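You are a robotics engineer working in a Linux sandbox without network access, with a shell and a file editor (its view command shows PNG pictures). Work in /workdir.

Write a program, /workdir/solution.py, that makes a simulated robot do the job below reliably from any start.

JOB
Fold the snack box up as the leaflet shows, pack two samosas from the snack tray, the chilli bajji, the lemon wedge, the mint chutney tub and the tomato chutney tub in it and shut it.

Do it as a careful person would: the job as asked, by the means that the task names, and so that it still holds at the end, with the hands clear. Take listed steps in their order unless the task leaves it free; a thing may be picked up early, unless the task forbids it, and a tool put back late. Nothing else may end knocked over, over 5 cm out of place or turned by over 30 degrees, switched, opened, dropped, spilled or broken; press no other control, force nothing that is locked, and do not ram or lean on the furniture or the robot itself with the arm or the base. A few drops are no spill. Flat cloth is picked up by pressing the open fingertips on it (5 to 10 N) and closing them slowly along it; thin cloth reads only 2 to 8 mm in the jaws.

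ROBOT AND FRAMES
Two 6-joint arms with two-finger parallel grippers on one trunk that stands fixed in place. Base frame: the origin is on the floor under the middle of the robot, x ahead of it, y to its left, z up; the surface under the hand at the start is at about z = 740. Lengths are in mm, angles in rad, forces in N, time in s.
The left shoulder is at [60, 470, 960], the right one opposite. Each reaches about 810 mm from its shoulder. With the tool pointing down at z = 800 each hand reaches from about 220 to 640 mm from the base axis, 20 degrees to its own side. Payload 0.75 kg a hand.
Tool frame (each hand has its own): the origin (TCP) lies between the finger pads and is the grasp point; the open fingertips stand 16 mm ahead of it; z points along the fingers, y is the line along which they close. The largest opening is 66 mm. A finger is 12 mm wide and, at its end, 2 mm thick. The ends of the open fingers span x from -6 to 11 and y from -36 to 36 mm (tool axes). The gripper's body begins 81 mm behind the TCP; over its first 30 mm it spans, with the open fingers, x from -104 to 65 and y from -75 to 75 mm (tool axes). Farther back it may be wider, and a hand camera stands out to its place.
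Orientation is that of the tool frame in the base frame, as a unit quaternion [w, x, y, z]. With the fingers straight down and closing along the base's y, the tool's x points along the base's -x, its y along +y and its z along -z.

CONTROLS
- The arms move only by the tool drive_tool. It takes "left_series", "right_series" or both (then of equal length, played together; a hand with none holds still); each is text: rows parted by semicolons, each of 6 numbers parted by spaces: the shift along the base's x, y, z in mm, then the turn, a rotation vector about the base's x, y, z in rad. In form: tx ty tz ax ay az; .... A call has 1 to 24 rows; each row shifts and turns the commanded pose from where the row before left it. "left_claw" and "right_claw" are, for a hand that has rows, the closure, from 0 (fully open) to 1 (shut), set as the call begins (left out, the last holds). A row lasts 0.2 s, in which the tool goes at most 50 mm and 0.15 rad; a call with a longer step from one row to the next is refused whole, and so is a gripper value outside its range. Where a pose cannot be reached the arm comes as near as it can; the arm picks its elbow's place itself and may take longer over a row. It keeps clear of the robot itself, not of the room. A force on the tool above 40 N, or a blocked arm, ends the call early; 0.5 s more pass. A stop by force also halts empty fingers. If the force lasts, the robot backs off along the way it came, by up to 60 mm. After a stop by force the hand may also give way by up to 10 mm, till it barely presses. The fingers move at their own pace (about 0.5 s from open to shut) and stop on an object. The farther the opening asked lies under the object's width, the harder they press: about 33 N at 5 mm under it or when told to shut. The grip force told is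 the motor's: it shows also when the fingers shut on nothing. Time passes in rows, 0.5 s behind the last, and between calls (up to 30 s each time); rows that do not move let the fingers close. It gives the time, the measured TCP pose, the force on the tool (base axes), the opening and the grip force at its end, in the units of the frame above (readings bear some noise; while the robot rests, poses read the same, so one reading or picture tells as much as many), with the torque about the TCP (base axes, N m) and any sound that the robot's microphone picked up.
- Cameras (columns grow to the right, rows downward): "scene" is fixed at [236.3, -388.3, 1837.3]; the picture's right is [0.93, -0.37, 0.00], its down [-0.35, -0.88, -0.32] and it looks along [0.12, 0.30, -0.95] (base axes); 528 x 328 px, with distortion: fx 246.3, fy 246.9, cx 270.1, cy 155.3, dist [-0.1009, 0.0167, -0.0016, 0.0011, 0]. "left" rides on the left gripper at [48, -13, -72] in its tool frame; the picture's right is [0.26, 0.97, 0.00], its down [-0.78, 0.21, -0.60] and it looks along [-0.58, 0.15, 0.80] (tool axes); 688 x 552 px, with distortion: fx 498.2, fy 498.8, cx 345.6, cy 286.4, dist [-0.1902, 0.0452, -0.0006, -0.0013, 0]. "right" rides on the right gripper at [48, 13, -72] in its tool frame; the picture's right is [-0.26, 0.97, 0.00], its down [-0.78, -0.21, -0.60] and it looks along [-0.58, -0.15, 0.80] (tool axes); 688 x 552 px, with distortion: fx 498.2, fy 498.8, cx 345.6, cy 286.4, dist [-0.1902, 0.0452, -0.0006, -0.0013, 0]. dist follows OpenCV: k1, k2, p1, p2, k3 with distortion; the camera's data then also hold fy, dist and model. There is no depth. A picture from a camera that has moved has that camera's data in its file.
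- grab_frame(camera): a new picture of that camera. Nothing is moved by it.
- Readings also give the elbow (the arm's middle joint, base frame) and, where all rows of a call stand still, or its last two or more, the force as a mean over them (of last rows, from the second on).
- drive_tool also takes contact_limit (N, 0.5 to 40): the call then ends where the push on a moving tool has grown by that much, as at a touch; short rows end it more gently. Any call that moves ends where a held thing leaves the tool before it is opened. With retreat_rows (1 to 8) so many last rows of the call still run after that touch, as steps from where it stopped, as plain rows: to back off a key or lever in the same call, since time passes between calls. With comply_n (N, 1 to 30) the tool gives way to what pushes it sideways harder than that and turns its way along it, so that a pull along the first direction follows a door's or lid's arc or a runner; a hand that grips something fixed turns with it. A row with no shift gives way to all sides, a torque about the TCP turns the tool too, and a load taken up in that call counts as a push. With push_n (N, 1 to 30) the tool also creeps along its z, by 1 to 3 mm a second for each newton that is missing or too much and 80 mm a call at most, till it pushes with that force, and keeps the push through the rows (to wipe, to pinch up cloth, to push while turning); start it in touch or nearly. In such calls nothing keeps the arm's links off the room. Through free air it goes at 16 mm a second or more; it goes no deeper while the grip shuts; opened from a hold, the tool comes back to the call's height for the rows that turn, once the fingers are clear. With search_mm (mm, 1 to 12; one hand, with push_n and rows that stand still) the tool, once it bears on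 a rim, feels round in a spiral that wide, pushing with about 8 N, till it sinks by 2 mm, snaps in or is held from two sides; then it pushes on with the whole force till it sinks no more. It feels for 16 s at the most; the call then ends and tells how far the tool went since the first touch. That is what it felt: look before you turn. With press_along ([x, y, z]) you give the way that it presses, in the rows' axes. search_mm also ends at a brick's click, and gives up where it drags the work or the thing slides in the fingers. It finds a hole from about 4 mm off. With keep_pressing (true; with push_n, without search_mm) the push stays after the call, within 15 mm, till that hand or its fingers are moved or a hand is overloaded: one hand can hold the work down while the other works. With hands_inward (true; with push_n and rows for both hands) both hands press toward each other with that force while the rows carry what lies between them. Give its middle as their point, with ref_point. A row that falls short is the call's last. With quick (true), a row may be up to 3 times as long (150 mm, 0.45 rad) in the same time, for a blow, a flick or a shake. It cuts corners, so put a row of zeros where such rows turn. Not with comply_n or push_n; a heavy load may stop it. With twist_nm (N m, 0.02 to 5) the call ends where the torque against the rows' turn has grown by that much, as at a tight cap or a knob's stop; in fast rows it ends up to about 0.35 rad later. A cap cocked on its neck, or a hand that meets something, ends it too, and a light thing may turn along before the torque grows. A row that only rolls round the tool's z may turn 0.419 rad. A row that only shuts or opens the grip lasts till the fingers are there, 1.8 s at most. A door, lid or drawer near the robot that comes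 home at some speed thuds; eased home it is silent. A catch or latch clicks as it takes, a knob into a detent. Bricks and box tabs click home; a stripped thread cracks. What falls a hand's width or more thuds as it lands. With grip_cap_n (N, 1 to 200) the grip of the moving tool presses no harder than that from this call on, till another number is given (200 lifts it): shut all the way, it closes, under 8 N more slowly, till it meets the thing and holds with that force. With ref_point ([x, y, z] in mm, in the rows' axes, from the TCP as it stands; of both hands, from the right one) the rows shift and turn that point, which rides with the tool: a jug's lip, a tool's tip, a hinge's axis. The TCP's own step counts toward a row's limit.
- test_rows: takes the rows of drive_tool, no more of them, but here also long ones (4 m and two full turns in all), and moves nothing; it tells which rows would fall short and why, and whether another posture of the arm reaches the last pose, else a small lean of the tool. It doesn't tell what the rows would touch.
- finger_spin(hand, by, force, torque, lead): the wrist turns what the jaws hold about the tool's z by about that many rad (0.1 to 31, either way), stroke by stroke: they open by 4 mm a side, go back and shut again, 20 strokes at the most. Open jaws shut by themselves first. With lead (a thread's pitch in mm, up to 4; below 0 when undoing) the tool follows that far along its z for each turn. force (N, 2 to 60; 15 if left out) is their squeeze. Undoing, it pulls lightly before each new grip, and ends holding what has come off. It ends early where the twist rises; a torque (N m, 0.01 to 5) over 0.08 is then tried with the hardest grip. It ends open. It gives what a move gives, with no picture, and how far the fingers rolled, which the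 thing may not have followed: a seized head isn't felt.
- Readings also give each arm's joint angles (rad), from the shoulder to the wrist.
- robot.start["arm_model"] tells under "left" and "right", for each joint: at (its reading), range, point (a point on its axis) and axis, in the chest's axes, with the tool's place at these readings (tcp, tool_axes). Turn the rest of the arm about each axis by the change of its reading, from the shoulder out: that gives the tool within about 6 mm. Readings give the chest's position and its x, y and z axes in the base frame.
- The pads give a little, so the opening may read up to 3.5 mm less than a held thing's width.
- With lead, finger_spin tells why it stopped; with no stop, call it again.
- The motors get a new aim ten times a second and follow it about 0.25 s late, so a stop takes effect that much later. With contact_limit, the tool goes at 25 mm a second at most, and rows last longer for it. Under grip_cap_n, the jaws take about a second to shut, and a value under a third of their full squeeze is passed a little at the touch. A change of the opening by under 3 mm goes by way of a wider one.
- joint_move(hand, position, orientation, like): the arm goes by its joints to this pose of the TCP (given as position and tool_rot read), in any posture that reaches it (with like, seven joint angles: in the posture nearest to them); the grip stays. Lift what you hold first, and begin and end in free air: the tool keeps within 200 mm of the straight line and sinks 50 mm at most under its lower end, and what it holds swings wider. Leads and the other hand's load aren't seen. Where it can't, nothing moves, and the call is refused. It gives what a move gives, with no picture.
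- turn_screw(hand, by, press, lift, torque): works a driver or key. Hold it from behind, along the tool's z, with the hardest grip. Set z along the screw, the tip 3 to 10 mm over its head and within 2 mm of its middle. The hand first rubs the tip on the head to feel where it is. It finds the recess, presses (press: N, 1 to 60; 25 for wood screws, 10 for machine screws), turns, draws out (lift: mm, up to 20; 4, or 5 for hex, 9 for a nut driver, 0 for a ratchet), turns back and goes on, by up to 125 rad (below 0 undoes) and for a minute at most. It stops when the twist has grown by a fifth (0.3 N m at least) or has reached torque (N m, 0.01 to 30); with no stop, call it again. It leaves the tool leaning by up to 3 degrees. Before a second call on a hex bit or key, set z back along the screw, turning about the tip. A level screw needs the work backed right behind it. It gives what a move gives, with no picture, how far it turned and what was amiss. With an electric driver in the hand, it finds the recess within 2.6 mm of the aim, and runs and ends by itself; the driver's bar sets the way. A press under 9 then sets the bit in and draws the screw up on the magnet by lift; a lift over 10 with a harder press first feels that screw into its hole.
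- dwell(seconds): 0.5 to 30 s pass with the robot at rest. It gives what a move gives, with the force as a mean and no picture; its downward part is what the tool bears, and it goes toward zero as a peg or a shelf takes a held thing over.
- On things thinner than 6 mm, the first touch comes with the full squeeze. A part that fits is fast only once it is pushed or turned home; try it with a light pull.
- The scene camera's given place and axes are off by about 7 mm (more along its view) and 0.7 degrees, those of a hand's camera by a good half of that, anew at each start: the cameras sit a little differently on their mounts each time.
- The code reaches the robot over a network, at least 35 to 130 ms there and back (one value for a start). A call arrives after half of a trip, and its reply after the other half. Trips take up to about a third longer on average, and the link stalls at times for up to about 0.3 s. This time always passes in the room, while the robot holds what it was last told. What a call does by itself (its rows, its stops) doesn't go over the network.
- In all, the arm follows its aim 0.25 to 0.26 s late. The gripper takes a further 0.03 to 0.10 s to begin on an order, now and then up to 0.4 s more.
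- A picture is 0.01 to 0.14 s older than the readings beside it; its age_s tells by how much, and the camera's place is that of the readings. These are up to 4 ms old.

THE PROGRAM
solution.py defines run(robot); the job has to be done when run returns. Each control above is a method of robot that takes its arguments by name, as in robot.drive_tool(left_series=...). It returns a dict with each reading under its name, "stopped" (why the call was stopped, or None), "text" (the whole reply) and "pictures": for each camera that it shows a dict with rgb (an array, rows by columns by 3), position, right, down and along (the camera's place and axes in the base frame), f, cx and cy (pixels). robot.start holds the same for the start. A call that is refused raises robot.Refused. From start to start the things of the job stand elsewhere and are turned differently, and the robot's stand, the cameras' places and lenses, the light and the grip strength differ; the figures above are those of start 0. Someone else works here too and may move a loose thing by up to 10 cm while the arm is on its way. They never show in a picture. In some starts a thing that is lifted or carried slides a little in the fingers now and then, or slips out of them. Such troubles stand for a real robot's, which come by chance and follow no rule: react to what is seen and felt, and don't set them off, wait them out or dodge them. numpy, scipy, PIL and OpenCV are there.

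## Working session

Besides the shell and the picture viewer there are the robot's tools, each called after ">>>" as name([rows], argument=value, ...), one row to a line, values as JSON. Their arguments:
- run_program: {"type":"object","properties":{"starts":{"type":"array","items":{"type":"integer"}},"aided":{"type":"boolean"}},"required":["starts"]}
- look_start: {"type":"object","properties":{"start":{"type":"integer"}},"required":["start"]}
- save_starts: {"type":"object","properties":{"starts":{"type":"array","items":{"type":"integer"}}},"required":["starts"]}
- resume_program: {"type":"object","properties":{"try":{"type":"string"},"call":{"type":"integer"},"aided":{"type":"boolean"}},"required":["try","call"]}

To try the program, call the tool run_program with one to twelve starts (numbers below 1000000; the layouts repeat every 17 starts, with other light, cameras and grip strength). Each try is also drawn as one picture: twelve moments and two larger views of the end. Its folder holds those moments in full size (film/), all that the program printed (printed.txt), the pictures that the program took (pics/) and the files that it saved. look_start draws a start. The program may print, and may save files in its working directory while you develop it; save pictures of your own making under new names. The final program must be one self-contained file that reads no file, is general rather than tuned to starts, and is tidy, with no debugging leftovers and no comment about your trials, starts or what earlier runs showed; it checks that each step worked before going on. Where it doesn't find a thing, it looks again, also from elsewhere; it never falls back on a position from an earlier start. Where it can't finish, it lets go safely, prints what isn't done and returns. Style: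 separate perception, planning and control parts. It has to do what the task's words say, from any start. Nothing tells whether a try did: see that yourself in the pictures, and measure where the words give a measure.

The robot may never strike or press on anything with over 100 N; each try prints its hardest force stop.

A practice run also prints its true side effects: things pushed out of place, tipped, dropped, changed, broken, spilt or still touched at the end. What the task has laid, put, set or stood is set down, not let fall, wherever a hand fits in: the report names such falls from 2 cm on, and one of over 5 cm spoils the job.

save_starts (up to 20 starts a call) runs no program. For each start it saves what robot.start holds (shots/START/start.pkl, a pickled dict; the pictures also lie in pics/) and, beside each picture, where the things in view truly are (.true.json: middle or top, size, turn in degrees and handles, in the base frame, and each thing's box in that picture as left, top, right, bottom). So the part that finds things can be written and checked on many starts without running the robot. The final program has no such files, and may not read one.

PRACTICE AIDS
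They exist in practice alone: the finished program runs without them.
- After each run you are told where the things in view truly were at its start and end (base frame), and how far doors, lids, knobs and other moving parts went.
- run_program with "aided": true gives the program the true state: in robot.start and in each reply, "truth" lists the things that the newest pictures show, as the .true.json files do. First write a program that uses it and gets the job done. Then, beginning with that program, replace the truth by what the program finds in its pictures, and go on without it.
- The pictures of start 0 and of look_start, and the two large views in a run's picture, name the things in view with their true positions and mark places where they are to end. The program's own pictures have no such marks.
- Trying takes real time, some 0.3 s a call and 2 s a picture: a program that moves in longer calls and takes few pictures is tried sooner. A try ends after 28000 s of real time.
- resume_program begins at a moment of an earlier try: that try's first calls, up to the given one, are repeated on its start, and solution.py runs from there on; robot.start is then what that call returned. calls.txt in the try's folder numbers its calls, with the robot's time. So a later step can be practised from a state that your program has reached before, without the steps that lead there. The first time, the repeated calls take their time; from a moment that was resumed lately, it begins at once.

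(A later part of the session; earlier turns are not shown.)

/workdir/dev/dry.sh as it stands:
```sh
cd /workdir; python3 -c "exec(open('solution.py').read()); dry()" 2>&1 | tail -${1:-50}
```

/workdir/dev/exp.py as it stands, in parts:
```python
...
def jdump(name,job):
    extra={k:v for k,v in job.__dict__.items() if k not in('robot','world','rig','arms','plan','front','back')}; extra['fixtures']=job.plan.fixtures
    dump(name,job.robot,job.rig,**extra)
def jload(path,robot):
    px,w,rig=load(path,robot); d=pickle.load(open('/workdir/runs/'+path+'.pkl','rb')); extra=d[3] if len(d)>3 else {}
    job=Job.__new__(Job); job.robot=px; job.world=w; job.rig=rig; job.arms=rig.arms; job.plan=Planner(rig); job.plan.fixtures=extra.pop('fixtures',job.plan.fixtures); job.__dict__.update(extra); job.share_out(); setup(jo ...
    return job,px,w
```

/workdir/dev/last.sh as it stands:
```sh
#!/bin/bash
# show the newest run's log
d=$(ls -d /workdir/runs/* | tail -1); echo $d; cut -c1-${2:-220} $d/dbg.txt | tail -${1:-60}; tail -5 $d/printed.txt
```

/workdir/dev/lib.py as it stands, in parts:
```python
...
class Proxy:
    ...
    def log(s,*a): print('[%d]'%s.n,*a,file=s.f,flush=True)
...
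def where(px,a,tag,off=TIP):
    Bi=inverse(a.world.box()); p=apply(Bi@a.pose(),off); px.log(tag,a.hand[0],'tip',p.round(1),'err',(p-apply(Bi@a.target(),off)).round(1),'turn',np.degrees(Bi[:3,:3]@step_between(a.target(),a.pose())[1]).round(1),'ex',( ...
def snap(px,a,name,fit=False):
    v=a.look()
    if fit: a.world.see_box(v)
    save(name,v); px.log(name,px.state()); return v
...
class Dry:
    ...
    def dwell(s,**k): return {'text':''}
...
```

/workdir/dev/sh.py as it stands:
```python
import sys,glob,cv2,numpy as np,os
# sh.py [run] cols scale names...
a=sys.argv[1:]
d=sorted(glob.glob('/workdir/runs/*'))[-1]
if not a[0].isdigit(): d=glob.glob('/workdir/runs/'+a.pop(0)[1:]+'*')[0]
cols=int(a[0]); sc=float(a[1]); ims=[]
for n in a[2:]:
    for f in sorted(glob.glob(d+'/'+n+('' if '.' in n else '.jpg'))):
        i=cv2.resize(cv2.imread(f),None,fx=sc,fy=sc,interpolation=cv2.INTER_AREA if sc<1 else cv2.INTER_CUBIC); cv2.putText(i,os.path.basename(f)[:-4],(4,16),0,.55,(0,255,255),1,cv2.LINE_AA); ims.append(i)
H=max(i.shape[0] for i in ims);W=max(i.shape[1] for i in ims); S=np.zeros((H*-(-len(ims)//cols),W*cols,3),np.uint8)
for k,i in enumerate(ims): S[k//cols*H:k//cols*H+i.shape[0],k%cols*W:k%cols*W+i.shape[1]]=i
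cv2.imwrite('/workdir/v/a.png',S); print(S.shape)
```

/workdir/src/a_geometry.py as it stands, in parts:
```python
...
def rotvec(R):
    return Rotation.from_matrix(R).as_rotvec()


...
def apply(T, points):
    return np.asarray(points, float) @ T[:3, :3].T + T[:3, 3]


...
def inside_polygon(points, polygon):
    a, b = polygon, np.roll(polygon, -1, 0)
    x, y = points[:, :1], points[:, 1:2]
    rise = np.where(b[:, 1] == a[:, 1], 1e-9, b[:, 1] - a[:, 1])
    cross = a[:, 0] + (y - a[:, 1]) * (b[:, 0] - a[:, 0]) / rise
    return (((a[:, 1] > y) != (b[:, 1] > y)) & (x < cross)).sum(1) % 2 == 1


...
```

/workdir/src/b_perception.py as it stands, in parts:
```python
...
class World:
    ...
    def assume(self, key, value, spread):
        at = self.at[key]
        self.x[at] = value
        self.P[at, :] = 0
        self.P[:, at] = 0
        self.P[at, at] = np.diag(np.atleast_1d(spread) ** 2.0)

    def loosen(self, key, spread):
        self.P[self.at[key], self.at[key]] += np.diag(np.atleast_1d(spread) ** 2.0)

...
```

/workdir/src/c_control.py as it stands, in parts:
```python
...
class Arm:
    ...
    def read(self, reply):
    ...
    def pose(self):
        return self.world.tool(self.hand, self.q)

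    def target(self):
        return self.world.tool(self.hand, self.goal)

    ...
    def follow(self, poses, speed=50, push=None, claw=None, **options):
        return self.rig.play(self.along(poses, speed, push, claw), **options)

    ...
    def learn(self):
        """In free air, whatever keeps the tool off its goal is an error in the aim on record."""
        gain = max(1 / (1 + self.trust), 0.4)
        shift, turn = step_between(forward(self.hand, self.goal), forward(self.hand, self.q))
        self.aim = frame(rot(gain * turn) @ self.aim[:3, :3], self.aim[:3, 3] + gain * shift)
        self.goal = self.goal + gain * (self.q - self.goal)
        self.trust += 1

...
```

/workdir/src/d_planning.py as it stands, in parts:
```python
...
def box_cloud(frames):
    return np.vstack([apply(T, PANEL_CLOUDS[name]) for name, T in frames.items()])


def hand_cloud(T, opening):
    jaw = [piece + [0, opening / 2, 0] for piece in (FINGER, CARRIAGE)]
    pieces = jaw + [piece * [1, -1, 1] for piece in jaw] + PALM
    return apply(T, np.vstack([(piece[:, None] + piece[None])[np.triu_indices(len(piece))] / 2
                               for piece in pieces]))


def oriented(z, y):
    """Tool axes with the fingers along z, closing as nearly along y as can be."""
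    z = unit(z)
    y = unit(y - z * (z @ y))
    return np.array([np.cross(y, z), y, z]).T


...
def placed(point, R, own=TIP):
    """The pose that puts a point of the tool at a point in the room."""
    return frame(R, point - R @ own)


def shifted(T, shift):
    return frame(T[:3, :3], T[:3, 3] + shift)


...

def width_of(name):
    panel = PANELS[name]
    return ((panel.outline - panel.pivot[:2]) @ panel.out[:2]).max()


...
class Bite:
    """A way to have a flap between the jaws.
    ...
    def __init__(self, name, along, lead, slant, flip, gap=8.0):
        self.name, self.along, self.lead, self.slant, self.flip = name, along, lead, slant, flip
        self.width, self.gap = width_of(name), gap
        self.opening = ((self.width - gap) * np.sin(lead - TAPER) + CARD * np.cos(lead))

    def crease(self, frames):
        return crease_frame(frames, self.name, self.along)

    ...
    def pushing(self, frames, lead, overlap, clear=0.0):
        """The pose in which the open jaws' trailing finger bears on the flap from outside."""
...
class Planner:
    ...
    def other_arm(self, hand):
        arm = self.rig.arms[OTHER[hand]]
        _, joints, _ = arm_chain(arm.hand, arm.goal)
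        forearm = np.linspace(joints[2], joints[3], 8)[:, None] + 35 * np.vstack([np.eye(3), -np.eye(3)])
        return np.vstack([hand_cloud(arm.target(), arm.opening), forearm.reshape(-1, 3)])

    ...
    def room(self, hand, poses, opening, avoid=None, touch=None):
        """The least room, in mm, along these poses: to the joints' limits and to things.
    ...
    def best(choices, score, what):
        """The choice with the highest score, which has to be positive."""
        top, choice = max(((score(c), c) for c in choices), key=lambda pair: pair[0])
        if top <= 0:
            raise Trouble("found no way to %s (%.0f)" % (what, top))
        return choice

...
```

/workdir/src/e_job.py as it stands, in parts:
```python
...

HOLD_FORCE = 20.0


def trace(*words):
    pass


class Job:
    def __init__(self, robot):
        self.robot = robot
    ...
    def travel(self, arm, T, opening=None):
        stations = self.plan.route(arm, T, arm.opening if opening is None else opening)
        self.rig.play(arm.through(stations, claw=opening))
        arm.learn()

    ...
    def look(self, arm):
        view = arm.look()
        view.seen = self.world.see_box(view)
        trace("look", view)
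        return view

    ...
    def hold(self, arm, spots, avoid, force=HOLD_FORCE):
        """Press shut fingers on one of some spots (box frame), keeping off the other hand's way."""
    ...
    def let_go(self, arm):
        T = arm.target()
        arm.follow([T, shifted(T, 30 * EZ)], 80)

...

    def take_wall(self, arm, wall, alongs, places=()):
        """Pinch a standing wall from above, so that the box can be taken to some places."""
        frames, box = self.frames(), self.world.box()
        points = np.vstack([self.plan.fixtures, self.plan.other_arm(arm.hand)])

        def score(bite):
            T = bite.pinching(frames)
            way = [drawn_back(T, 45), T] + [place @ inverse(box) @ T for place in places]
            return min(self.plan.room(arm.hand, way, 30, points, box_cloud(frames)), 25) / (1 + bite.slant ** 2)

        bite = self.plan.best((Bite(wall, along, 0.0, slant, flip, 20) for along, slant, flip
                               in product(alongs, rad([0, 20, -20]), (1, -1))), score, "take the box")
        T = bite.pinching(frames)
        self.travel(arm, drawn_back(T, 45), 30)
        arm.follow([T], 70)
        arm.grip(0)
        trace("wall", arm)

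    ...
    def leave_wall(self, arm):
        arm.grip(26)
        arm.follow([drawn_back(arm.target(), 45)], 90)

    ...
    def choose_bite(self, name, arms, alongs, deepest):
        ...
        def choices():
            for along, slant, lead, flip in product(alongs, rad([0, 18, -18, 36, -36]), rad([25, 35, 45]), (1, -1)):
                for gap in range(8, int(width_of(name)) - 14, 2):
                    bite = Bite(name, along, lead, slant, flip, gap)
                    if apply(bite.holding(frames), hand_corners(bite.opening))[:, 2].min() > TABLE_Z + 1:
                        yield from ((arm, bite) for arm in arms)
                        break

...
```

```bash
cd /workdir; python3 - <<'E'
import re
p='src/d_planning.py'; s=open(p).read()
s=s.replace('''def width_of(name):
    panel = PANELS[name]
    return ((panel.outline - panel.pivot[:2]) @ panel.out[:2]).max()
''','''def width_of(name, along):
    """How far a panel reaches from a point on its crease."""
    panel = PANELS[name]
    out = np.arange(0.1, 200, 0.2)
    line = panel.pivot + panel.axis * along + out[:, None] * panel.out
    return out[inside_polygon(line[:, :2], panel.outline)].max()
''').replace("width_of(name), gap","width_of(name, along), gap")
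open(p,'w').write(s)
p='src/e_job.py'; s=open(p).read()
s=s.replace('''    def take_wall(self, arm, wall, alongs, places=()):''','''    def take_wall(self, arm, wall, alongs, avoid, places=()):''')
s=s.replace("points = np.vstack([self.plan.fixtures, self.plan.other_arm(arm.hand)])","points = np.vstack([self.plan.fixtures, self.plan.other_arm(arm.hand), avoid])")
s=s.replace("int(width_of(name))","int(width_of(name, along))")
s+='''
    # ---- the double front wall -------------------------------------------------------

    def roll_path(self, bite, steps):
        poses, forces = [], []
        for front, top, inner, lean, overlap, grab, force in steps:
            frames = self.frames(front=rad(front), top=rad(top), inner=rad(inner))
            poses.append(bite.pushing(frames, rad(90 - front - top - inner - lean), overlap))
            forces.append(bite.crease(frames)[:3, :3] @ [0, -grab, force])
        return poses, forces

    def choose_roll(self):
        card = box_cloud(self.world.frames())

        def score(bite):
            poses = self.roll_path(bite, ROLL)[0]
            way = [shifted(poses[0], self.world.box()[:3, :3] @ [25, 0, 30])] + poses
            return min(self.plan.room(self.front.hand, way, OPEN, self.plan.fixtures), 25) / (1 + bite.slant ** 2)

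        return self.plan.best((Bite("inner", 0.0, 0.0, slant, flip) for slant, flip in
                               product(rad([0, 15, -15]), (1, -1))), score, "roll the front wall")
'''
s=s.replace('''HOLD_FORCE = 20.0
''','''HOLD_FORCE = 20.0

# Rolling the front wall with one finger: the angles of its three creases and the hand's lean
# (degrees), the finger's overlap with the free edge, and its forces along and across the card.
ROLL = [(7, 0, 0, 35, 12, 0, 0), (17, 8, 7, 22, 10, 2, 5.6), (36, 6, 5, 14, 10, 2, 4),
        (60, 4, 3, 8, 11, 1, 2.5), (75, 3, 2, 6, 11, 0, 2), (90, 3, 2, 4, 10, 0, 2),
        (91, 17, 14, 0, 9, 0, 12), (91, 36, 10, 0, 9, 0, 9), (91, 60, 7, 0, 9, 0, 6),
        (91, 90, 5, 0, 9, 0, 4.5), (91, 91, 20, 0, 9, 0, 14), (91, 91, 35, 0, 9, 0, 11)]
''')
open(p,'w').write(s)
E
cat > solution.py <<'E'
exec(open('/workdir/dev/exp.py').read())
def run(robot):
    job,px,w=jload('026_start8/ears',robot); L,R=job.arms['left'],job.arms['right']
    job.let_go(R)
    bite=job.choose_roll(); poses,forces=job.roll_path(bite,ROLL); B=w.box()[:3,:3]; px.log(bite.flip,bite.slant)
    job.travel(L,shifted(poses[0],B@[25,0,30]),OPEN); job.look(L); poses,forces=job.roll_path(bite,ROLL)
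    L.follow([shifted(poses[0],B@[20,0,2])]); L.learn()
    job.take_wall(R,'side-',[0,20],hand_cloud(poses[0],OPEN)); T=R.target()
    R.follow([shifted(T,20*EZ)],50); snap(px,L,'a0')
    L.follow([shifted(poses[0],1*EZ)],40); snap(px,L,'a1'); where(px,L,'under')
    R.follow([shifted(T,3*EZ)],50); job.leave_wall(R); snap(px,L,'a2')
    job.hold(R,[(-55,0),(-75,0)],np.vstack([hand_cloud(T,OPEN) for T in poses]),25); snap(px,L,'a3'); jdump('under',job)
    R.follow([R.target()],push=B@[4,0,-25])
    for k in range(1,len(poses)):
        L.follow([poses[k]],40,push=forces[k]); where(px,L,str(ROLL[k][:3])); snap(px,L,'b%d'%k)
    px.dwell(seconds=5); jdump('rolled',job)
    p,f=job.roll_path(bite,[(91,91,15,0,9,0,4),(90,70,15,0,9,0,2),(80,53,15,0,9,0,1),(50,53,15,0,9,0,0)]); L.follow(p,50,push=f); L.follow([shifted(p[-1],30*EZ)]); snap(px,L,'c'); jdump('loose',job)
E
dev/dry.sh | grep -v '^(' 
```

```text
Traceback (most recent call last):
  File "<string>", line 1, in <module>
    exec(open('solution.py').read()); dry()
                                      ~~~^^
  File "<string>", line 90, in dry
  File "<string>", line 8, in run
  File "/workdir/src/e_job.py", line 119, in take_wall
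    bite = self.plan.best((Bite(wall, along, 0.0, slant, flip, 20) for along, slant, flip
  File "/workdir/src/d_planning.py", line 167, in best
    raise Trouble("found no way to %s (%.0f)" % (what, top))
Trouble: found no way to take the box (-89)
line 4 r rows 8 q [0.88 0.73 1.42 0.21 0.77 1.25] body 125 low 3   
-1 0.0
line 6 l rows 15 q [ 0.37  0.4   2.12  1.04  0.61 -0.53] body 112 low 32   
line 7 l rows 2 q [ 0.39  0.48  2.11  1.13  0.57 -0.63] body 137 low 4   
```

```bash
cd /workdir; sed -i "s/take_wall(R,'side-',\[0,20\]/take_wall(R,'side+',[0,20]/" solution.py; dev/dry.sh | grep -v '^(' 
```

```text
line 4 r rows 8 q [0.88 0.73 1.42 0.21 0.77 1.25] body 125 low 3   
-1 0.0
line 6 l rows 15 q [ 0.37  0.4   2.12  1.04  0.61 -0.53] body 112 low 32   
line 7 l rows 2 q [ 0.39  0.48  2.11  1.13  0.57 -0.63] body 137 low 4   
line 8 r rows 11 q [ 1.23  0.79  1.15 -0.15  1.13  2.85] body 32 low 30   
line 8 r rows 3 q [ 1.22  0.87  1.15 -0.16  1.04  2.86] body 8 low 19   
line 8 r rows 0 q [ 1.22  0.87  1.15 -0.16  1.04  2.86] body 8 low 21   
line 9 r rows 2 q [ 1.22  0.84  1.15 -0.16  1.08  2.85] body 8 low 21   
line 10 l rows 2 q [ 0.44  0.5   2.08  1.14  0.55 -0.59] body 137 low 3   
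line 11 r rows 1 q [ 1.22  0.87  1.15 -0.16  1.05  2.85] body 11 low 24   
line 11 r rows 0 q [ 1.22  0.87  1.15 -0.16  1.05  2.85] body 11 low 22   
line 11 r rows 2 q [ 1.23  0.79  1.14 -0.15  1.14  2.85] body 11 low 22   
line 12 r rows 13 q [0.76 0.65 1.79 1.24 0.48 2.28] body 45 low 26   
line 12 r rows 10 q [0.76 0.71 1.78 1.34 0.46 2.17] body 72 low 1   
line 13 r rows 1 q [0.76 0.71 1.78 1.34 0.46 2.17] body 72 low 1   
line 15 l rows 4 q [0.56 0.43 1.98 0.6  0.55 0.04] body 137 low 3   
line 15 l rows 3 q [0.65 0.42 1.86 0.3  0.67 0.4 ] body 136 low 31   
line 15 l rows 4 q [0.75 0.46 1.69 0.14 0.83 0.62] body 134 low 55   
line 15 l rows 3 q [0.8  0.5  1.59 0.1  0.91 0.7 ] body 133 low 78   
line 15 l rows 3 q [0.84 0.56 1.47 0.06 0.99 0.77] body 132 low 86   
line 15 l rows 3 q [0.89 0.65 1.33 0.01 1.09 0.84] body 131 low 86   
line 15 l rows 1 q [0.9  0.68 1.29 0.01 1.1  0.85] body 131 low 80   
line 15 l rows 1 q [0.91 0.73 1.26 0.01 1.09 0.86] body 131 low 67   
line 15 l rows 2 q [0.92 0.77 1.25 0.01 1.05 0.86] body 130 low 47   
line 15 l rows 3 q [0.91 0.78 1.27 0.01 1.03 0.86] body 130 low 38   
line 15 l rows 1 q [0.91 0.78 1.29 0.01 1.   0.86] body 130 low 29   
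line 17 l rows 10 q [0.84 0.59 1.49 0.01 1.   0.79] body 130 low 29   
line 17 l rows 2 q [0.84 0.54 1.46 0.01 1.08 0.79] body 132 low 76   
```

>>> resume_program(try="026_start8", call=155, aided=true)

```text
start 8: the program ran to its end; ended at 498 s after 45 calls; force stops 0; side effects: snack box is still touched; picture: runs/027_start8/film.png
truly, at the start (base frame, mm): snack box middle [422.0, 31.0, 741.0], turned 177.0 degrees; samosa middle [569.0, 425.0, 762.0], turned 92.0 degrees; snack box inside top [422.0, 29.0, 743.0], turned 177.0 degrees; samosa middle [505.0, 446.0, 762.0], turned 152.0 degrees; chilli bajji middle [412.0, 405.0, 756.0], turned -178.0 degrees; lemon wedge middle [405.0, 462.0, 755.0], turned -168.0 degrees; mint chutney tub middle [642.0, -427.0, 755.0], turned 151.0 degrees; tomato chutney tub middle [315.0, -388.0, 755.0], turned 179.0 degrees; snack box right back ear middle [295.0, -83.0, 741.0], turned to 0.0 degrees (shut 90.0, open 0.0); snack box back wall middle [415.0, -90.0, 741.0], turned to -0.0 degrees (shut 90.0, open 0.0); snack box right lid wing middle [298.0, -203.0, 741.0], turned to 0.0 degrees (shut 90.0, open 0.0); snack box lid middle [409.0, -205.0, 741.0], turned to 0.0 degrees (shut 90.0, open 0.0); snack box right side middle [301.0, 37.0, 741.0], turned to 0.0 degrees (shut 90.0, open 0.0); snack box left back ear middle [536.0, -96.0, 741.0], turned to 0.0 degrees (shut 90.0, open 0.0); snack box left lid wing middle [520.0, -214.0, 741.0], turned to 0.0 degrees (shut 90.0, open 0.0); snack box left side middle [542.0, 24.0, 741.0], turned to 0.0 degrees (shut 90.0, open 0.0)
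truly, at the end (base frame, mm): snack box middle [386.0, 30.0, 741.0], turned 178.0 degrees; samosa middle [569.0, 425.0, 762.0], turned 92.0 degrees; snack box inside top [386.0, 29.0, 743.0], turned 178.0 degrees; samosa middle [505.0, 446.0, 762.0], turned 152.0 degrees; chilli bajji middle [412.0, 405.0, 756.0], turned -178.0 degrees; lemon wedge middle [405.0, 462.0, 755.0], turned -168.0 degrees; mint chutney tub middle [642.0, -427.0, 755.0], turned 151.0 degrees; tomato chutney tub middle [315.0, -388.0, 755.0], turned 179.0 degrees; snack box back wall middle [381.0, -90.0, 742.0], turned to 0.3 degrees (shut 90.0, open 0.0); snack box inner wall middle [391.0, 153.0, 799.0], turned to 45.5 degrees (shut 90.0, open 0.0); snack box right back ear middle [280.0, -86.0, 765.0], turned to -6.0 degrees (shut 90.0, open 0.0); snack box front wall middle [391.0, 145.0, 757.0], turned to 40.2 degrees (shut 90.0, open 0.0); snack box left back ear middle [482.0, -94.0, 765.0], turned to -0.6 degrees (shut 90.0, open 0.0); snack box left front ear middle [462.0, 123.0, 770.0], turned to 84.6 degrees (shut 90.0, open 0.0); snack box right front ear middle [320.0, 129.0, 768.0], turned to 85.5 degrees (shut 90.0, open 0.0); snack box right side middle [287.0, 34.0, 766.0], turned to 84.4 degrees (shut 90.0, open 0.0)
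truly, parts that move: snack box right back ear turns from 90 (shut) to 0 (open) degrees: 0 at the start, -6.1 to 0 on the way, -6 at the end; snack box back wall turns from 90 (shut) to 0 (open) degrees: -0 at the start, -0 to 0.6 on the way, 0.3 at the end; snack box right lid wing turns from 90 (shut) to 0 (open) degrees: 0 at the start, 0 to 0 on the way, 0 at the end; snack box lid turns from 90 (shut) to 0 (open) degrees: 0 at the start, -0.1 to 0 on the way, -0.1 at the end; snack box right side turns from 90 (shut) to 0 (open) degrees: 0 at the start, 0 to 89.1 on the way, 84.4 at the end; snack box left back ear turns from 90 (shut) to 0 (open) degrees: 0 at the start, -0.6 to 0 on the way, -0.6 at the end; snack box left lid wing turns from 90 (shut) to 0 (open) degrees: 0 at the start, 0 to 0 on the way, 0 at the end; snack box left side turns from 90 (shut) to 0 (open) degrees: 0 at the start, 0 to 89.1 on the way, 89.1 at the end
```

```bash
cd /workdir; dev/last.sh 60 250 | sed 's/Lbackear=-0.6//; s/Rbackear=-6..//'; python3 dev/sh.py 4 0.45 a0 a1 a3 b1 b3 b5 b6 b8 b9 b10 b11 c
```

```text
/workdir/runs/027_start8
[156] -1 0.0
[158] look left 158 [36 32] err [-1.4 -3.6] 0.4 | side+=82.4 frontear+=89.5 backear+=-6.0 side-=77.2 frontear-=88.2 | box [383.0, 31.0, 741.0] 178.0 tilt 0 |   Lside=77.3 Rside=81.1
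[162] wall r tip [-1.2 97.9 20.1] err [-1.2 -1.4 -1.1] turn [-0.1  0.1 -0.3] ex [-0.6  0.7  1.2] w 1.9 sq 33.2
[164] a0 box [385.0, 33.0, 754.0] 178.0 tilt 5 | Rside=77.2  Lfrontear=84.6 Lside=77.3
[166] a1 box [385.0, 33.0, 755.0] 178.0 tilt 5 | Rside=77.2 Lfrontear=84.6  Lside=77.3
[166] under l tip [160.2   1.1  22.5] err [ 0.4  1.1 -0.3] turn [-0.2  0.3 -0.1] ex [ 1.6  1.9 -0.1] w 65.8 sq 0.5
[170] a2 box [386.0, 30.0, 743.0] 178.0 tilt 1 | inner=1.1 walltop=1.5 Rside=81.5 front=3.2 Lfrontear=84.6  back=0.6 Lside=77.3
[172] hold r tip [-75.3   0.5   3.5] err [-0.3  0.5 -0.4] turn [-0.3  0.3 -0.1] ex [ -1.8   1.1 -22.5] w 0.0 sq 25.2
[173] a3 box [386.0, 30.0, 741.0] 178.0 tilt 0 | inner=1.7 walltop=2.1 front=4.8  Lfrontear=84.6  Rside=81.5
[173] checkpoint under
[175] (17, 8, 7) l tip [145.9   0.7  48.3] err [-5.4  0.7  4.5] turn [-0.1  1.3  0.2] ex [-1.7  0.4 -2.5] w 65.9 sq 0.2
[176] b1 box [386.0, 30.0, 741.0] 178.0 tilt 0 | inner=8.7 walltop=10.0 front=18.1 Lfrontear=84.6   Rside=81.5
[177] (36, 6, 5) l tip [128.6   0.8  67. ] err [-7.5  0.8  3.2] turn [-0.4  1.1 -0.1] ex [-0.5  1.  -0. ] w 65.9 sq 0.3
[178] b2 box [386.0, 30.0, 742.0] 178.0 tilt 0 | inner=8.7 back=0.2 walltop=9.8 front=35.6 Rfrontear=85.3 Lfrontear=84.5  
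[179] (60, 4, 3) l tip [103.2   1.4  82.7] err [-3.6  1.4 -0.1] turn [-0.2  0.5 -0.2] ex [-0.1  1.3  2. ] w 65.9 sq 0.1
[180] b3 box [386.0, 30.0, 741.0] 178.0 tilt 0 | inner=7.6 back=0.2 walltop=8.6 front=55.9 Rfrontear=85.3 Lfrontear=84.5  
[181] (75, 3, 2) l tip [82.9  1.1 89.9] err [-1.9  1.1 -0. ] turn [-0.1  0.3  0.1] ex [-0.5  0.7  1.4] w 65.9 sq 0.4
[182] b4 box [386.0, 30.0, 741.0] 178.0 tilt 0 | back=0.2 inner=6.5 walltop=7.5 front=70.0  Rfrontear=85.4 Lfrontear=84.5 
[183] (90, 3, 2) l tip [59.9  1.  92.4] err [-1.9  1.   0. ] turn [-0.1  0.6 -0.1] ex [0.3 1.2 1.1] w 65.9 sq 0.4
[184] b5 box [386.0, 30.0, 741.0] 178.0 tilt 0 | back=0.2 inner=6.1 walltop=7.0 front=85.2  Rfrontear=88.6 Lfrontear=88.3 
[185] (91, 17, 14) l tip [29.   9.5 86.2] err [-14.4   9.5   0. ] turn [ 0.1  2.  -0.7] ex [-2.3  1.5 -2.8] w 65.9 sq 0.4
[186] b6 box [386.0, 30.0, 741.0] 178.0 tilt 0 | back=0.2 inner=12.9 walltop=25.7 front=94.1  Rfrontear=122.3  Rside=80.6
[187] (91, 36, 10) l tip [22.1 10.5 80.6] err [-12.1  10.5   1. ] turn [ 0.3  1.6 -0.5] ex [-0.2  0.2 -4.7] w 65.9 sq 0.3
[188] b7 box [386.0, 30.0, 741.0] 178.0 tilt 0 | back=0.2 inner=12.7 walltop=35.4 front=93.8  Rfrontear=119.4  Rside=80.5
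[189] (91, 60, 7) l tip [19.9  6.5 68.5] err [-5.2  6.5  1.3] turn [ 0.5  0.6 -0.4] ex [-1.2 -1.6 -6.6] w 65.8 sq 0.2
[190] b8 box [386.0, 30.0, 741.0] 178.0 tilt 0 | back=0.2 inner=12.7 walltop=50.2 front=93.4   Lfrontear=107.6 Rside=80.5
[191] (91, 90, 5) l tip [18.   5.1 55.6] err [-3.2  5.1  8.5] turn [0.3 0.5 0. ] ex [ -2.   -3.6 -12.6] w 65.9 sq 0.5
[192] b9 box [386.0, 30.0, 741.0] 178.0 tilt 0 | back=0.2 inner=29.2 walltop=54.9 front=92.7  Lfrontear=110.6 Rside=82.4 
[193] (91, 91, 20) l tip [20.4  4.9 48.9] err [-2.8  4.9 11.4] turn [-0.1  0.  -0.3] ex [  0.5  -4.8 -24.6] w 65.1 sq 0.2
[194] b10 box [386.0, 30.0, 741.0] 178.0 tilt 0 | back=0.2 inner=52.7 walltop=45.3 front=91.8  Lfrontear=108.8 Rside=84.5 
[195] (91, 91, 35) l tip [21.4  5.1 47.5] err [-5.9  5.1 18. ] turn [-0.4  0.2 -0.6] ex [ -0.2  -6.8 -27. ] w 65.0 sq 0.0
[196] b11 box [386.0, 30.0, 741.0] 178.0 tilt 0 | back=0.2 inner=57.5 walltop=43.8 front=91.4 Lfrontear=108.0  Rside=85.3 
[197] checkpoint rolled
[200] c box [386.0, 30.0, 741.0] 178.0 tilt 0 | back=0.3 inner=45.5 walltop=34.6  front=40.2  Lfrontear=84.6 Rfrontear=85.5
[200] checkpoint loose
(744, 1240, 3)
```

View /workdir/v/a.png

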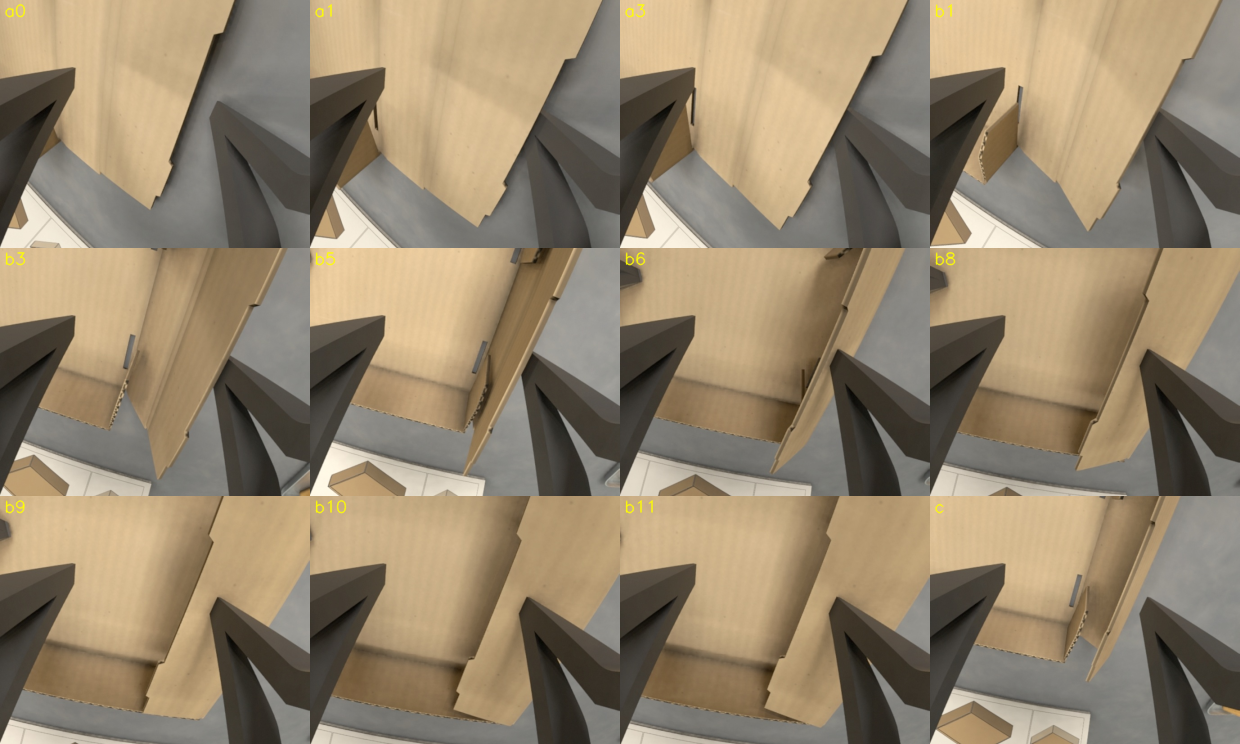

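```bash
cd /workdir; cat > solution.py <<'E'
exec(open('/workdir/dev/exp.py').read())
def run(robot):
    job,px,w=jload('027_start8/loose',robot); L,R=job.arms['left'],job.arms['right']
    for n,a in zip(['front','top','inner'],[45,40,40]): w.assume(n,rad(a),rad(8))
    w.loosen('box',[3,3,.02]); job.look(L)
    B=w.box(); Rb=B[:3,:3]; R.follow([R.target()],push=[0,0,-22])
    Rt=min((Rb@oriented(-EZ,f*EX) for f in (1,-1)),key=lambda M:np.linalg.norm(rotvec(M@L.pose()[:3,:3].T)))
    P=lambda xin,z,op: placed(apply(B,[xin+op/2,0,z]),Rt)
    L.follow([P(140,105,42),P(140,74,42)],80,claw=42); L.learn(); snap(px,L,'a0')
    steps=[(118,71,42,0,0),(86,71,42,-1,-1),(63,59,42,0,-4),(64,46,42,3,-6),(66,35,42,4,-6),(72,27,42,4,-5),(74,25,30,4,-5),(80,20,22,4,-4),(86,16,14,2,-3),(88.2,15,10,0,-2)]
    for k,(x,z,op,fx,fz) in enumerate(steps):
        L.follow([P(x,z,op)],40,push=Rb@[fx,0,fz],claw=op if op>10 else 0); where(px,L,str((x,z,op))); snap(px,L,'b%d'%k); px.log([(k,v) for k,v in px.last.items() if 'sound' in k or 'hear' in k])
    px.dwell(seconds=3); L.follow([L.target()],claw=30); L.follow([shifted(L.target(),70*EZ)],80); snap(px,L,'c'); jdump('front',job)
E
dev/dry.sh | grep '<<\|rror'
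```

```text
(no output)
```

>>> resume_program(try="027_start8", call=200, aided=true)

```text
start 8: the program ran to its end; ended at 523 s after 28 calls; force stops 0; side effects: snack box is still touched; picture: runs/028_start8/film.png
truly, at the start (base frame, mm): snack box middle [422.0, 31.0, 741.0], turned 177.0 degrees; samosa middle [569.0, 425.0, 762.0], turned 92.0 degrees; snack box inside top [422.0, 29.0, 743.0], turned 177.0 degrees; samosa middle [505.0, 446.0, 762.0], turned 152.0 degrees; chilli bajji middle [412.0, 405.0, 756.0], turned -178.0 degrees; lemon wedge middle [405.0, 462.0, 755.0], turned -168.0 degrees; mint chutney tub middle [642.0, -427.0, 755.0], turned 151.0 degrees; tomato chutney tub middle [315.0, -388.0, 755.0], turned 179.0 degrees; snack box right back ear middle [295.0, -83.0, 741.0], turned to 0.0 degrees (shut 90.0, open 0.0); snack box back wall middle [415.0, -90.0, 741.0], turned to -0.0 degrees (shut 90.0, open 0.0); snack box right lid wing middle [298.0, -203.0, 741.0], turned to 0.0 degrees (shut 90.0, open 0.0); snack box lid middle [409.0, -205.0, 741.0], turned to 0.0 degrees (shut 90.0, open 0.0); snack box right side middle [301.0, 37.0, 741.0], turned to 0.0 degrees (shut 90.0, open 0.0); snack box left back ear middle [536.0, -96.0, 741.0], turned to 0.0 degrees (shut 90.0, open 0.0); snack box left lid wing middle [520.0, -214.0, 741.0], turned to 0.0 degrees (shut 90.0, open 0.0); snack box left side middle [542.0, 24.0, 741.0], turned to 0.0 degrees (shut 90.0, open 0.0)
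truly, at the end (base frame, mm): snack box middle [386.0, 30.0, 741.0], turned 178.0 degrees; samosa middle [569.0, 425.0, 762.0], turned 92.0 degrees; snack box inside top [386.0, 28.0, 743.0], turned 178.0 degrees; samosa middle [505.0, 446.0, 762.0], turned 152.0 degrees; chilli bajji middle [412.0, 405.0, 756.0], turned -178.0 degrees; lemon wedge middle [405.0, 462.0, 755.0], turned -168.0 degrees; mint chutney tub middle [642.0, -427.0, 755.0], turned 151.0 degrees; tomato chutney tub middle [315.0, -388.0, 755.0], turned 179.0 degrees; snack box back wall middle [381.0, -91.0, 742.0], turned to 0.2 degrees (shut 90.0, open 0.0); snack box inner wall middle [390.0, 135.0, 796.0], turned to 67.9 degrees (shut 90.0, open 0.0); snack box wall top middle [391.0, 156.0, 783.0], turned to 34.7 degrees (shut 90.0, open 0.0); snack box front wall middle [390.0, 141.0, 761.0], turned to 51.8 degrees (shut 90.0, open 0.0); snack box right front ear middle [320.0, 128.0, 768.0], turned to 85.5 degrees (shut 90.0, open 0.0); snack box right back ear middle [279.0, -86.0, 765.0], turned to -6.0 degrees (shut 90.0, open 0.0); snack box left back ear middle [481.0, -94.0, 765.0], turned to -0.5 degrees (shut 90.0, open 0.0); snack box right side middle [287.0, 34.0, 766.0], turned to 84.4 degrees (shut 90.0, open 0.0)
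truly, parts that move: snack box right back ear turns from 90 (shut) to 0 (open) degrees: 0 at the start, -6.1 to 0 on the way, -6 at the end; snack box back wall turns from 90 (shut) to 0 (open) degrees: -0 at the start, -0 to 0.6 on the way, 0.2 at the end; snack box right lid wing turns from 90 (shut) to 0 (open) degrees: 0 at the start, 0 to 0 on the way, 0 at the end; snack box lid turns from 90 (shut) to 0 (open) degrees: 0 at the start, 0 to 0 on the way, 0 at the end; snack box right side turns from 90 (shut) to 0 (open) degrees: 0 at the start, 0 to 89.2 on the way, 84.4 at the end; snack box left back ear turns from 90 (shut) to 0 (open) degrees: 0 at the start, -0.6 to 0 on the way, -0.5 at the end; snack box left lid wing turns from 90 (shut) to 0 (open) degrees: 0 at the start, 0 to 0 on the way, 0 at the end; snack box left side turns from 90 (shut) to 0 (open) degrees: 0 at the start, 0 to 89.1 on the way, 80.2 at the end
```

```bash
cd /workdir; dev/last.sh 60 250 | sed 's/Lbackear=-0.6//; s/Rbackear=-6..//' | grep -v '\[\]$'; python3 dev/sh.py 4 0.45 a0 b? c
```

```text
/workdir/runs/028_start8
[201] look left 201 [38 32] err [-0.6 -1.2] -0.5 | front=47.4 top=36.4 inner=39.7 side+=82.4 frontear+=89.5 backear+=-6.0 side-=77.1 frontear-=86.5 | box [386.0, 30.0, 741.0] 178.0 tilt 0 | back=0.3 inner=45.5 walltop=34.6 front=40.2  Lf
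[204] a0 box [386.0, 30.0, 741.0] 178.0 tilt 0 | back=0.3 inner=45.5 walltop=34.6 front=40.2  Rfrontear=85.4 Rside=84.4 Lside=80.2
[205] (118, 71, 42) l tip [138.    1.4  71. ] err [-1.   1.4  0. ] turn [-0.1 -0.2 -0. ] ex [ 0.1 -0.2  0. ] w 42.0 sq 0.0
[206] b0 box [386.0, 30.0, 741.0] 178.0 tilt 0 | inner=45.5 back=0.3 walltop=34.6 front=40.2 Rfrontear=85.4  Rside=84.4 Lside=80.1
[207] (86, 71, 42) l tip [105.4   0.7  70.5] err [-1.6  0.7 -0.5] turn [ 0.2  0.2 -0.1] ex [-0.6 -0.4 -0.7] w 41.7 sq 0.0
[208] b1 box [386.0, 30.0, 741.0] 178.0 tilt 0 | inner=46.5 walltop=36.2 back=0.3 front=66.0 Rfrontear=85.7  Rside=84.3 Lside=80.1
[209] (63, 59, 42) l tip [85.1  0.8 57.9] err [ 1.1  0.8 -1.1] turn [ 0.2 -0.   0. ] ex [ 0.  -0.1 -3.1] w 41.6 sq 0.1
[210] b2 box [386.0, 30.0, 741.0] 178.0 tilt 0 | inner=52.9 walltop=41.9 back=0.3 front=81.2 Rfrontear=88.2  Rside=83.9 Lside=80.0
[211] (64, 46, 42) l tip [86.6  0.8 47.6] err [1.6 0.8 1.6] turn [ 0.  -0.2 -0.1] ex [ 1.8 -0.9 -8.1] w 42.3 sq 1.1
[212] b3 box [386.0, 29.0, 741.0] 178.0 tilt 0 | walltop=43.7 inner=69.7 back=0.2 front=80.3 Rfrontear=88.1  Rside=84.5 Lside=85.2
[213] (66, 35, 42) l tip [88.1  0.7 35.1] err [1.1 0.7 0.1] turn [ 0.1 -0.4 -0.2] ex [ 2.6 -1.1 -7.2] w 42.5 sq 2.3
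[214] b4 box [386.0, 29.0, 741.0] 178.0 tilt 0 | walltop=50.1 inner=83.3 front=83.8 back=0.2 Rfrontear=89.0  Rside=88.2 Lside=88.2
[215] (72, 27, 42) l tip [92.7  0.6 26.8] err [-0.3  0.6 -0.2] turn [ 0.2 -0.3 -0.2] ex [ 2.8 -1.3 -6.2] w 42.5 sq 2.7
[216] b5 box [386.0, 29.0, 741.0] 178.0 tilt 0 | walltop=52.9 front=86.8 inner=97.2 back=0.2 Rfrontear=89.4  Rside=89.2 Lside=89.1
[217] (74, 25, 30) l tip [93.   0.8 23.7] err [ 4.   0.8 -1.3] turn [ 0.3 -0.6 -0.2] ex [ 2.3 -0.8 -4.9] w 29.9 sq 1.2
[218] b6 box [386.0, 29.0, 741.0] 178.0 tilt 0 | walltop=58.1 front=88.8 inner=106.3 back=0.2 Rfrontear=89.5  Rside=89.0 Lside=89.0
[219] (80, 20, 22) l tip [93.3  1.2 19.6] err [ 2.3  1.2 -0.4] turn [ 0.1 -0.3 -0.1] ex [ 3.2 -0.3 -4. ] w 22.6 sq 1.6
[220] b7 box [386.0, 29.0, 741.0] 178.0 tilt 0 | front=89.7 inner=111.3 walltop=62.3 back=0.2 Rfrontear=89.6  Rside=89.0 Lside=88.9
[221] (86, 16, 14) l tip [91.2  1.8 16.3] err [-1.8  1.8  0.3] turn [ 0.1  0.  -0.2] ex [ 2.1 -0.7 -3.6] w 14.3 sq 1.9
[222] b8 box [386.0, 30.0, 741.0] 178.0 tilt 0 | inner=115.5 front=90.2 walltop=62.8 back=0.2 Rfrontear=89.8 Lbackear=-0.5 Rside=88.9 Lside=88.8
[223] (88.2, 15, 10) l tip [90.6  1.9 15.9] err [-2.6  1.9  0.9] turn [ 0.1  0.1 -0.2] ex [ 0.2 -0.9 -3.2] w 8.1 sq 33.0
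[224] b9 box [386.0, 30.0, 741.0] 178.0 tilt 0 | inner=116.7 front=90.4 walltop=63.0 back=0.4 Rfrontear=89.8 Lbackear=-0.5 Rside=88.9 Lside=88.8
[228] c box [386.0, 30.0, 741.0] 178.0 tilt 0 | back=0.2 inner=67.9 walltop=34.7 front=51.8 Rfrontear=85.5 Lbackear=-0.5 Rside=84.4 Lside=80.2
[228] checkpoint front
(744, 1240, 3)
```

View /workdir/v/a.png

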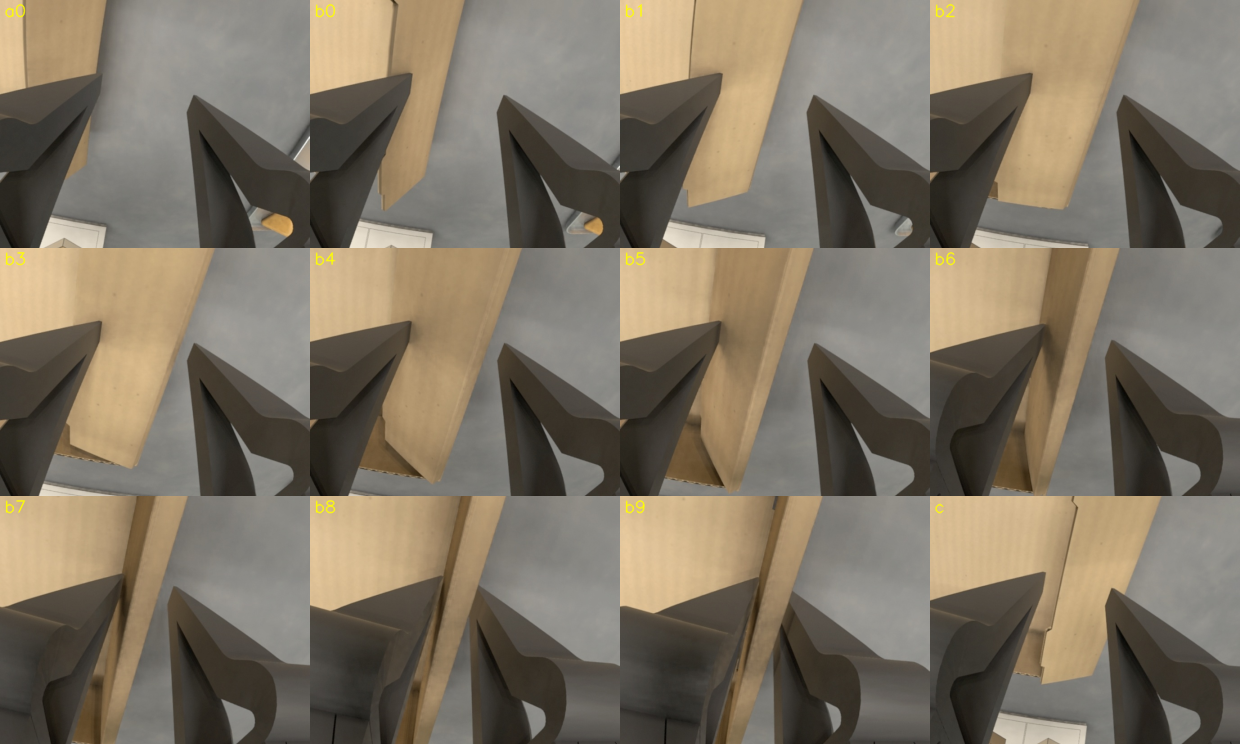

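```bash
cd /workdir; python3 - <<'E'
p='src/e_job.py'; s=open(p).read()
a=s.index('ROLL = ['); b=s.index('\n\n',a)
s=s[:a]+'''ROLL = [(7, 0, 0, 35, 12, 0, 0), (17, 8, 7, 22, 10, 1, 4.5), (36, 8, 7, 14, 10, 1, 3.5),
        (60, 7, 6, 8, 11, 1, 3), (75, 7, 6, 6, 11, 0, 3), (90, 7, 6, 4, 10, 0, 3),
        (93, 20, 12, 0, 10, 0, 8), (93, 42, 11, 0, 10, 0, 6.5), (84, 50, 11, 0, 10, 3, 6),
        (85, 70, 11, 0, 10, 3, 6), (87, 90, 11, 0, 10, 2, 7), (87, 92, 22, 0, 10, 2, 10),
        (87, 92, 40, 0, 10, 0, 8)]'''+s[b:]
open(p,'w').write(s)
E
cat > solution.py <<'E'
exec(open('/workdir/dev/exp.py').read())
def run(robot):
    job,px,w=jload('027_start8/under',robot); L,R=job.arms['left'],job.arms['right']
    bite=Bite('inner',0,0,0,-1); poses,forces=job.roll_path(bite,ROLL); B=w.box(); Rb=B[:3,:3]
    for k in range(1,len(poses)):
        L.follow([poses[k]],40,push=forces[k])
        if k>4: where(px,L,str(ROLL[k][:3])); snap(px,L,'a%d'%k)
    px.dwell(seconds=5)
    p,f=job.roll_path(bite,[(87,88,20,0,10,0,3),(80,65,20,0,10,0,2),(60,55,20,0,10,0,0)]); L.follow(p,50,push=f); L.follow([shifted(p[-1],30*EZ)]); snap(px,L,'c'); jdump('loose',job)
    Rt=min((Rb@oriented(-EZ,f*EX) for f in (1,-1)),key=lambda M:np.linalg.norm(rotvec(M@L.pose()[:3,:3].T)))
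    P=lambda xin,z,op: placed(apply(B,[xin+op/2,0,z]),Rt)
    L.follow([P(135,110,42),P(135,76,42)],80,claw=42); L.learn()
    steps=[(84,72,42,-1,-1),(63,58,42,0,-3),(61,44,42,3,-6),(64,33,42,4,-7),(71,25,42,4,-6),(74,23,30,4,-6),(80,19,22,4,-5),(86,16,14,3,-4),(88.2,15,10,1,-4)]
    for k,(x,z,op,fx,fz) in enumerate(steps):
        L.follow([P(x,z,op)],40,push=Rb@[fx,0,fz],claw=op if op>10 else 0); where(px,L,str((x,z,op))); snap(px,L,'b%d'%k)
    px.log(list(px.last)); px.dwell(seconds=3); L.follow([L.target()],claw=30); L.follow([shifted(L.target(),70*EZ)],80); snap(px,L,'d'); jdump('front',job)
E
dev/dry.sh | grep '<<\|rror'
```

```text
(no output)
```

>>> resume_program(try="027_start8", call=173, aided=true)

```text
start 8: the program ran to its end; ended at 519 s after 47 calls; force stops 0; side effects: snack box is still touched; picture: runs/029_start8/film.png
truly, at the start (base frame, mm): snack box middle [422.0, 31.0, 741.0], turned 177.0 degrees; samosa middle [569.0, 425.0, 762.0], turned 92.0 degrees; snack box inside top [422.0, 29.0, 743.0], turned 177.0 degrees; samosa middle [505.0, 446.0, 762.0], turned 152.0 degrees; chilli bajji middle [412.0, 405.0, 756.0], turned -178.0 degrees; lemon wedge middle [405.0, 462.0, 755.0], turned -168.0 degrees; mint chutney tub middle [642.0, -427.0, 755.0], turned 151.0 degrees; tomato chutney tub middle [315.0, -388.0, 755.0], turned 179.0 degrees; snack box right back ear middle [295.0, -83.0, 741.0], turned to 0.0 degrees (shut 90.0, open 0.0); snack box back wall middle [415.0, -90.0, 741.0], turned to -0.0 degrees (shut 90.0, open 0.0); snack box right lid wing middle [298.0, -203.0, 741.0], turned to 0.0 degrees (shut 90.0, open 0.0); snack box lid middle [409.0, -205.0, 741.0], turned to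 0.0 degrees (shut 90.0, open 0.0); snack box right side middle [301.0, 37.0, 741.0], turned to 0.0 degrees (shut 90.0, open 0.0); snack box left back ear middle [536.0, -96.0, 741.0], turned to 0.0 degrees (shut 90.0, open 0.0); snack box left lid wing middle [520.0, -214.0, 741.0], turned to 0.0 degrees (shut 90.0, open 0.0); snack box left side middle [542.0, 24.0, 741.0], turned to 0.0 degrees (shut 90.0, open 0.0)
truly, at the end (base frame, mm): snack box middle [386.0, 29.0, 741.0], turned 178.0 degrees; samosa middle [569.0, 425.0, 762.0], turned 92.0 degrees; snack box inside top [386.0, 27.0, 743.0], turned 178.0 degrees; samosa middle [505.0, 446.0, 762.0], turned 152.0 degrees; chilli bajji middle [412.0, 405.0, 756.0], turned -178.0 degrees; lemon wedge middle [405.0, 462.0, 755.0], turned -168.0 degrees; mint chutney tub middle [642.0, -427.0, 755.0], turned 151.0 degrees; tomato chutney tub middle [315.0, -388.0, 755.0], turned 179.0 degrees; snack box back wall middle [381.0, -92.0, 742.0], turned to 0.4 degrees (shut 90.0, open 0.0); snack box inner wall middle [390.0, 134.0, 800.0], turned to 36.3 degrees (shut 90.0, open 0.0); snack box wall top middle [391.0, 154.0, 783.0], turned to 55.1 degrees (shut 90.0, open 0.0); snack box front wall middle [390.0, 140.0, 761.0], turned to 52.4 degrees (shut 90.0, open 0.0); snack box right front ear middle [320.0, 127.0, 768.0], turned to 85.5 degrees (shut 90.0, open 0.0); snack box right back ear middle [279.0, -87.0, 765.0], turned to -6.0 degrees (shut 90.0, open 0.0); snack box left back ear middle [482.0, -95.0, 765.0], turned to -0.5 degrees (shut 90.0, open 0.0); snack box right side middle [287.0, 33.0, 766.0], turned to 84.4 degrees (shut 90.0, open 0.0)
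truly, parts that move: snack box right back ear turns from 90 (shut) to 0 (open) degrees: 0 at the start, -6.1 to 0 on the way, -6 at the end; snack box back wall turns from 90 (shut) to 0 (open) degrees: -0 at the start, -0 to 0.6 on the way, 0.4 at the end; snack box right lid wing turns from 90 (shut) to 0 (open) degrees: 0 at the start, 0 to 0 on the way, 0 at the end; snack box lid turns from 90 (shut) to 0 (open) degrees: 0 at the start, 0 to 0 on the way, 0 at the end; snack box right side turns from 90 (shut) to 0 (open) degrees: 0 at the start, 0 to 91.6 on the way, 84.4 at the end; snack box left back ear turns from 90 (shut) to 0 (open) degrees: 0 at the start, -0.6 to 0 on the way, -0.5 at the end; snack box left lid wing turns from 90 (shut) to 0 (open) degrees: 0 at the start, 0 to 0 on the way, 0 at the end; snack box left side turns from 90 (shut) to 0 (open) degrees: 0 at the start, 0 to 91.7 on the way, 80.2 at the end
```

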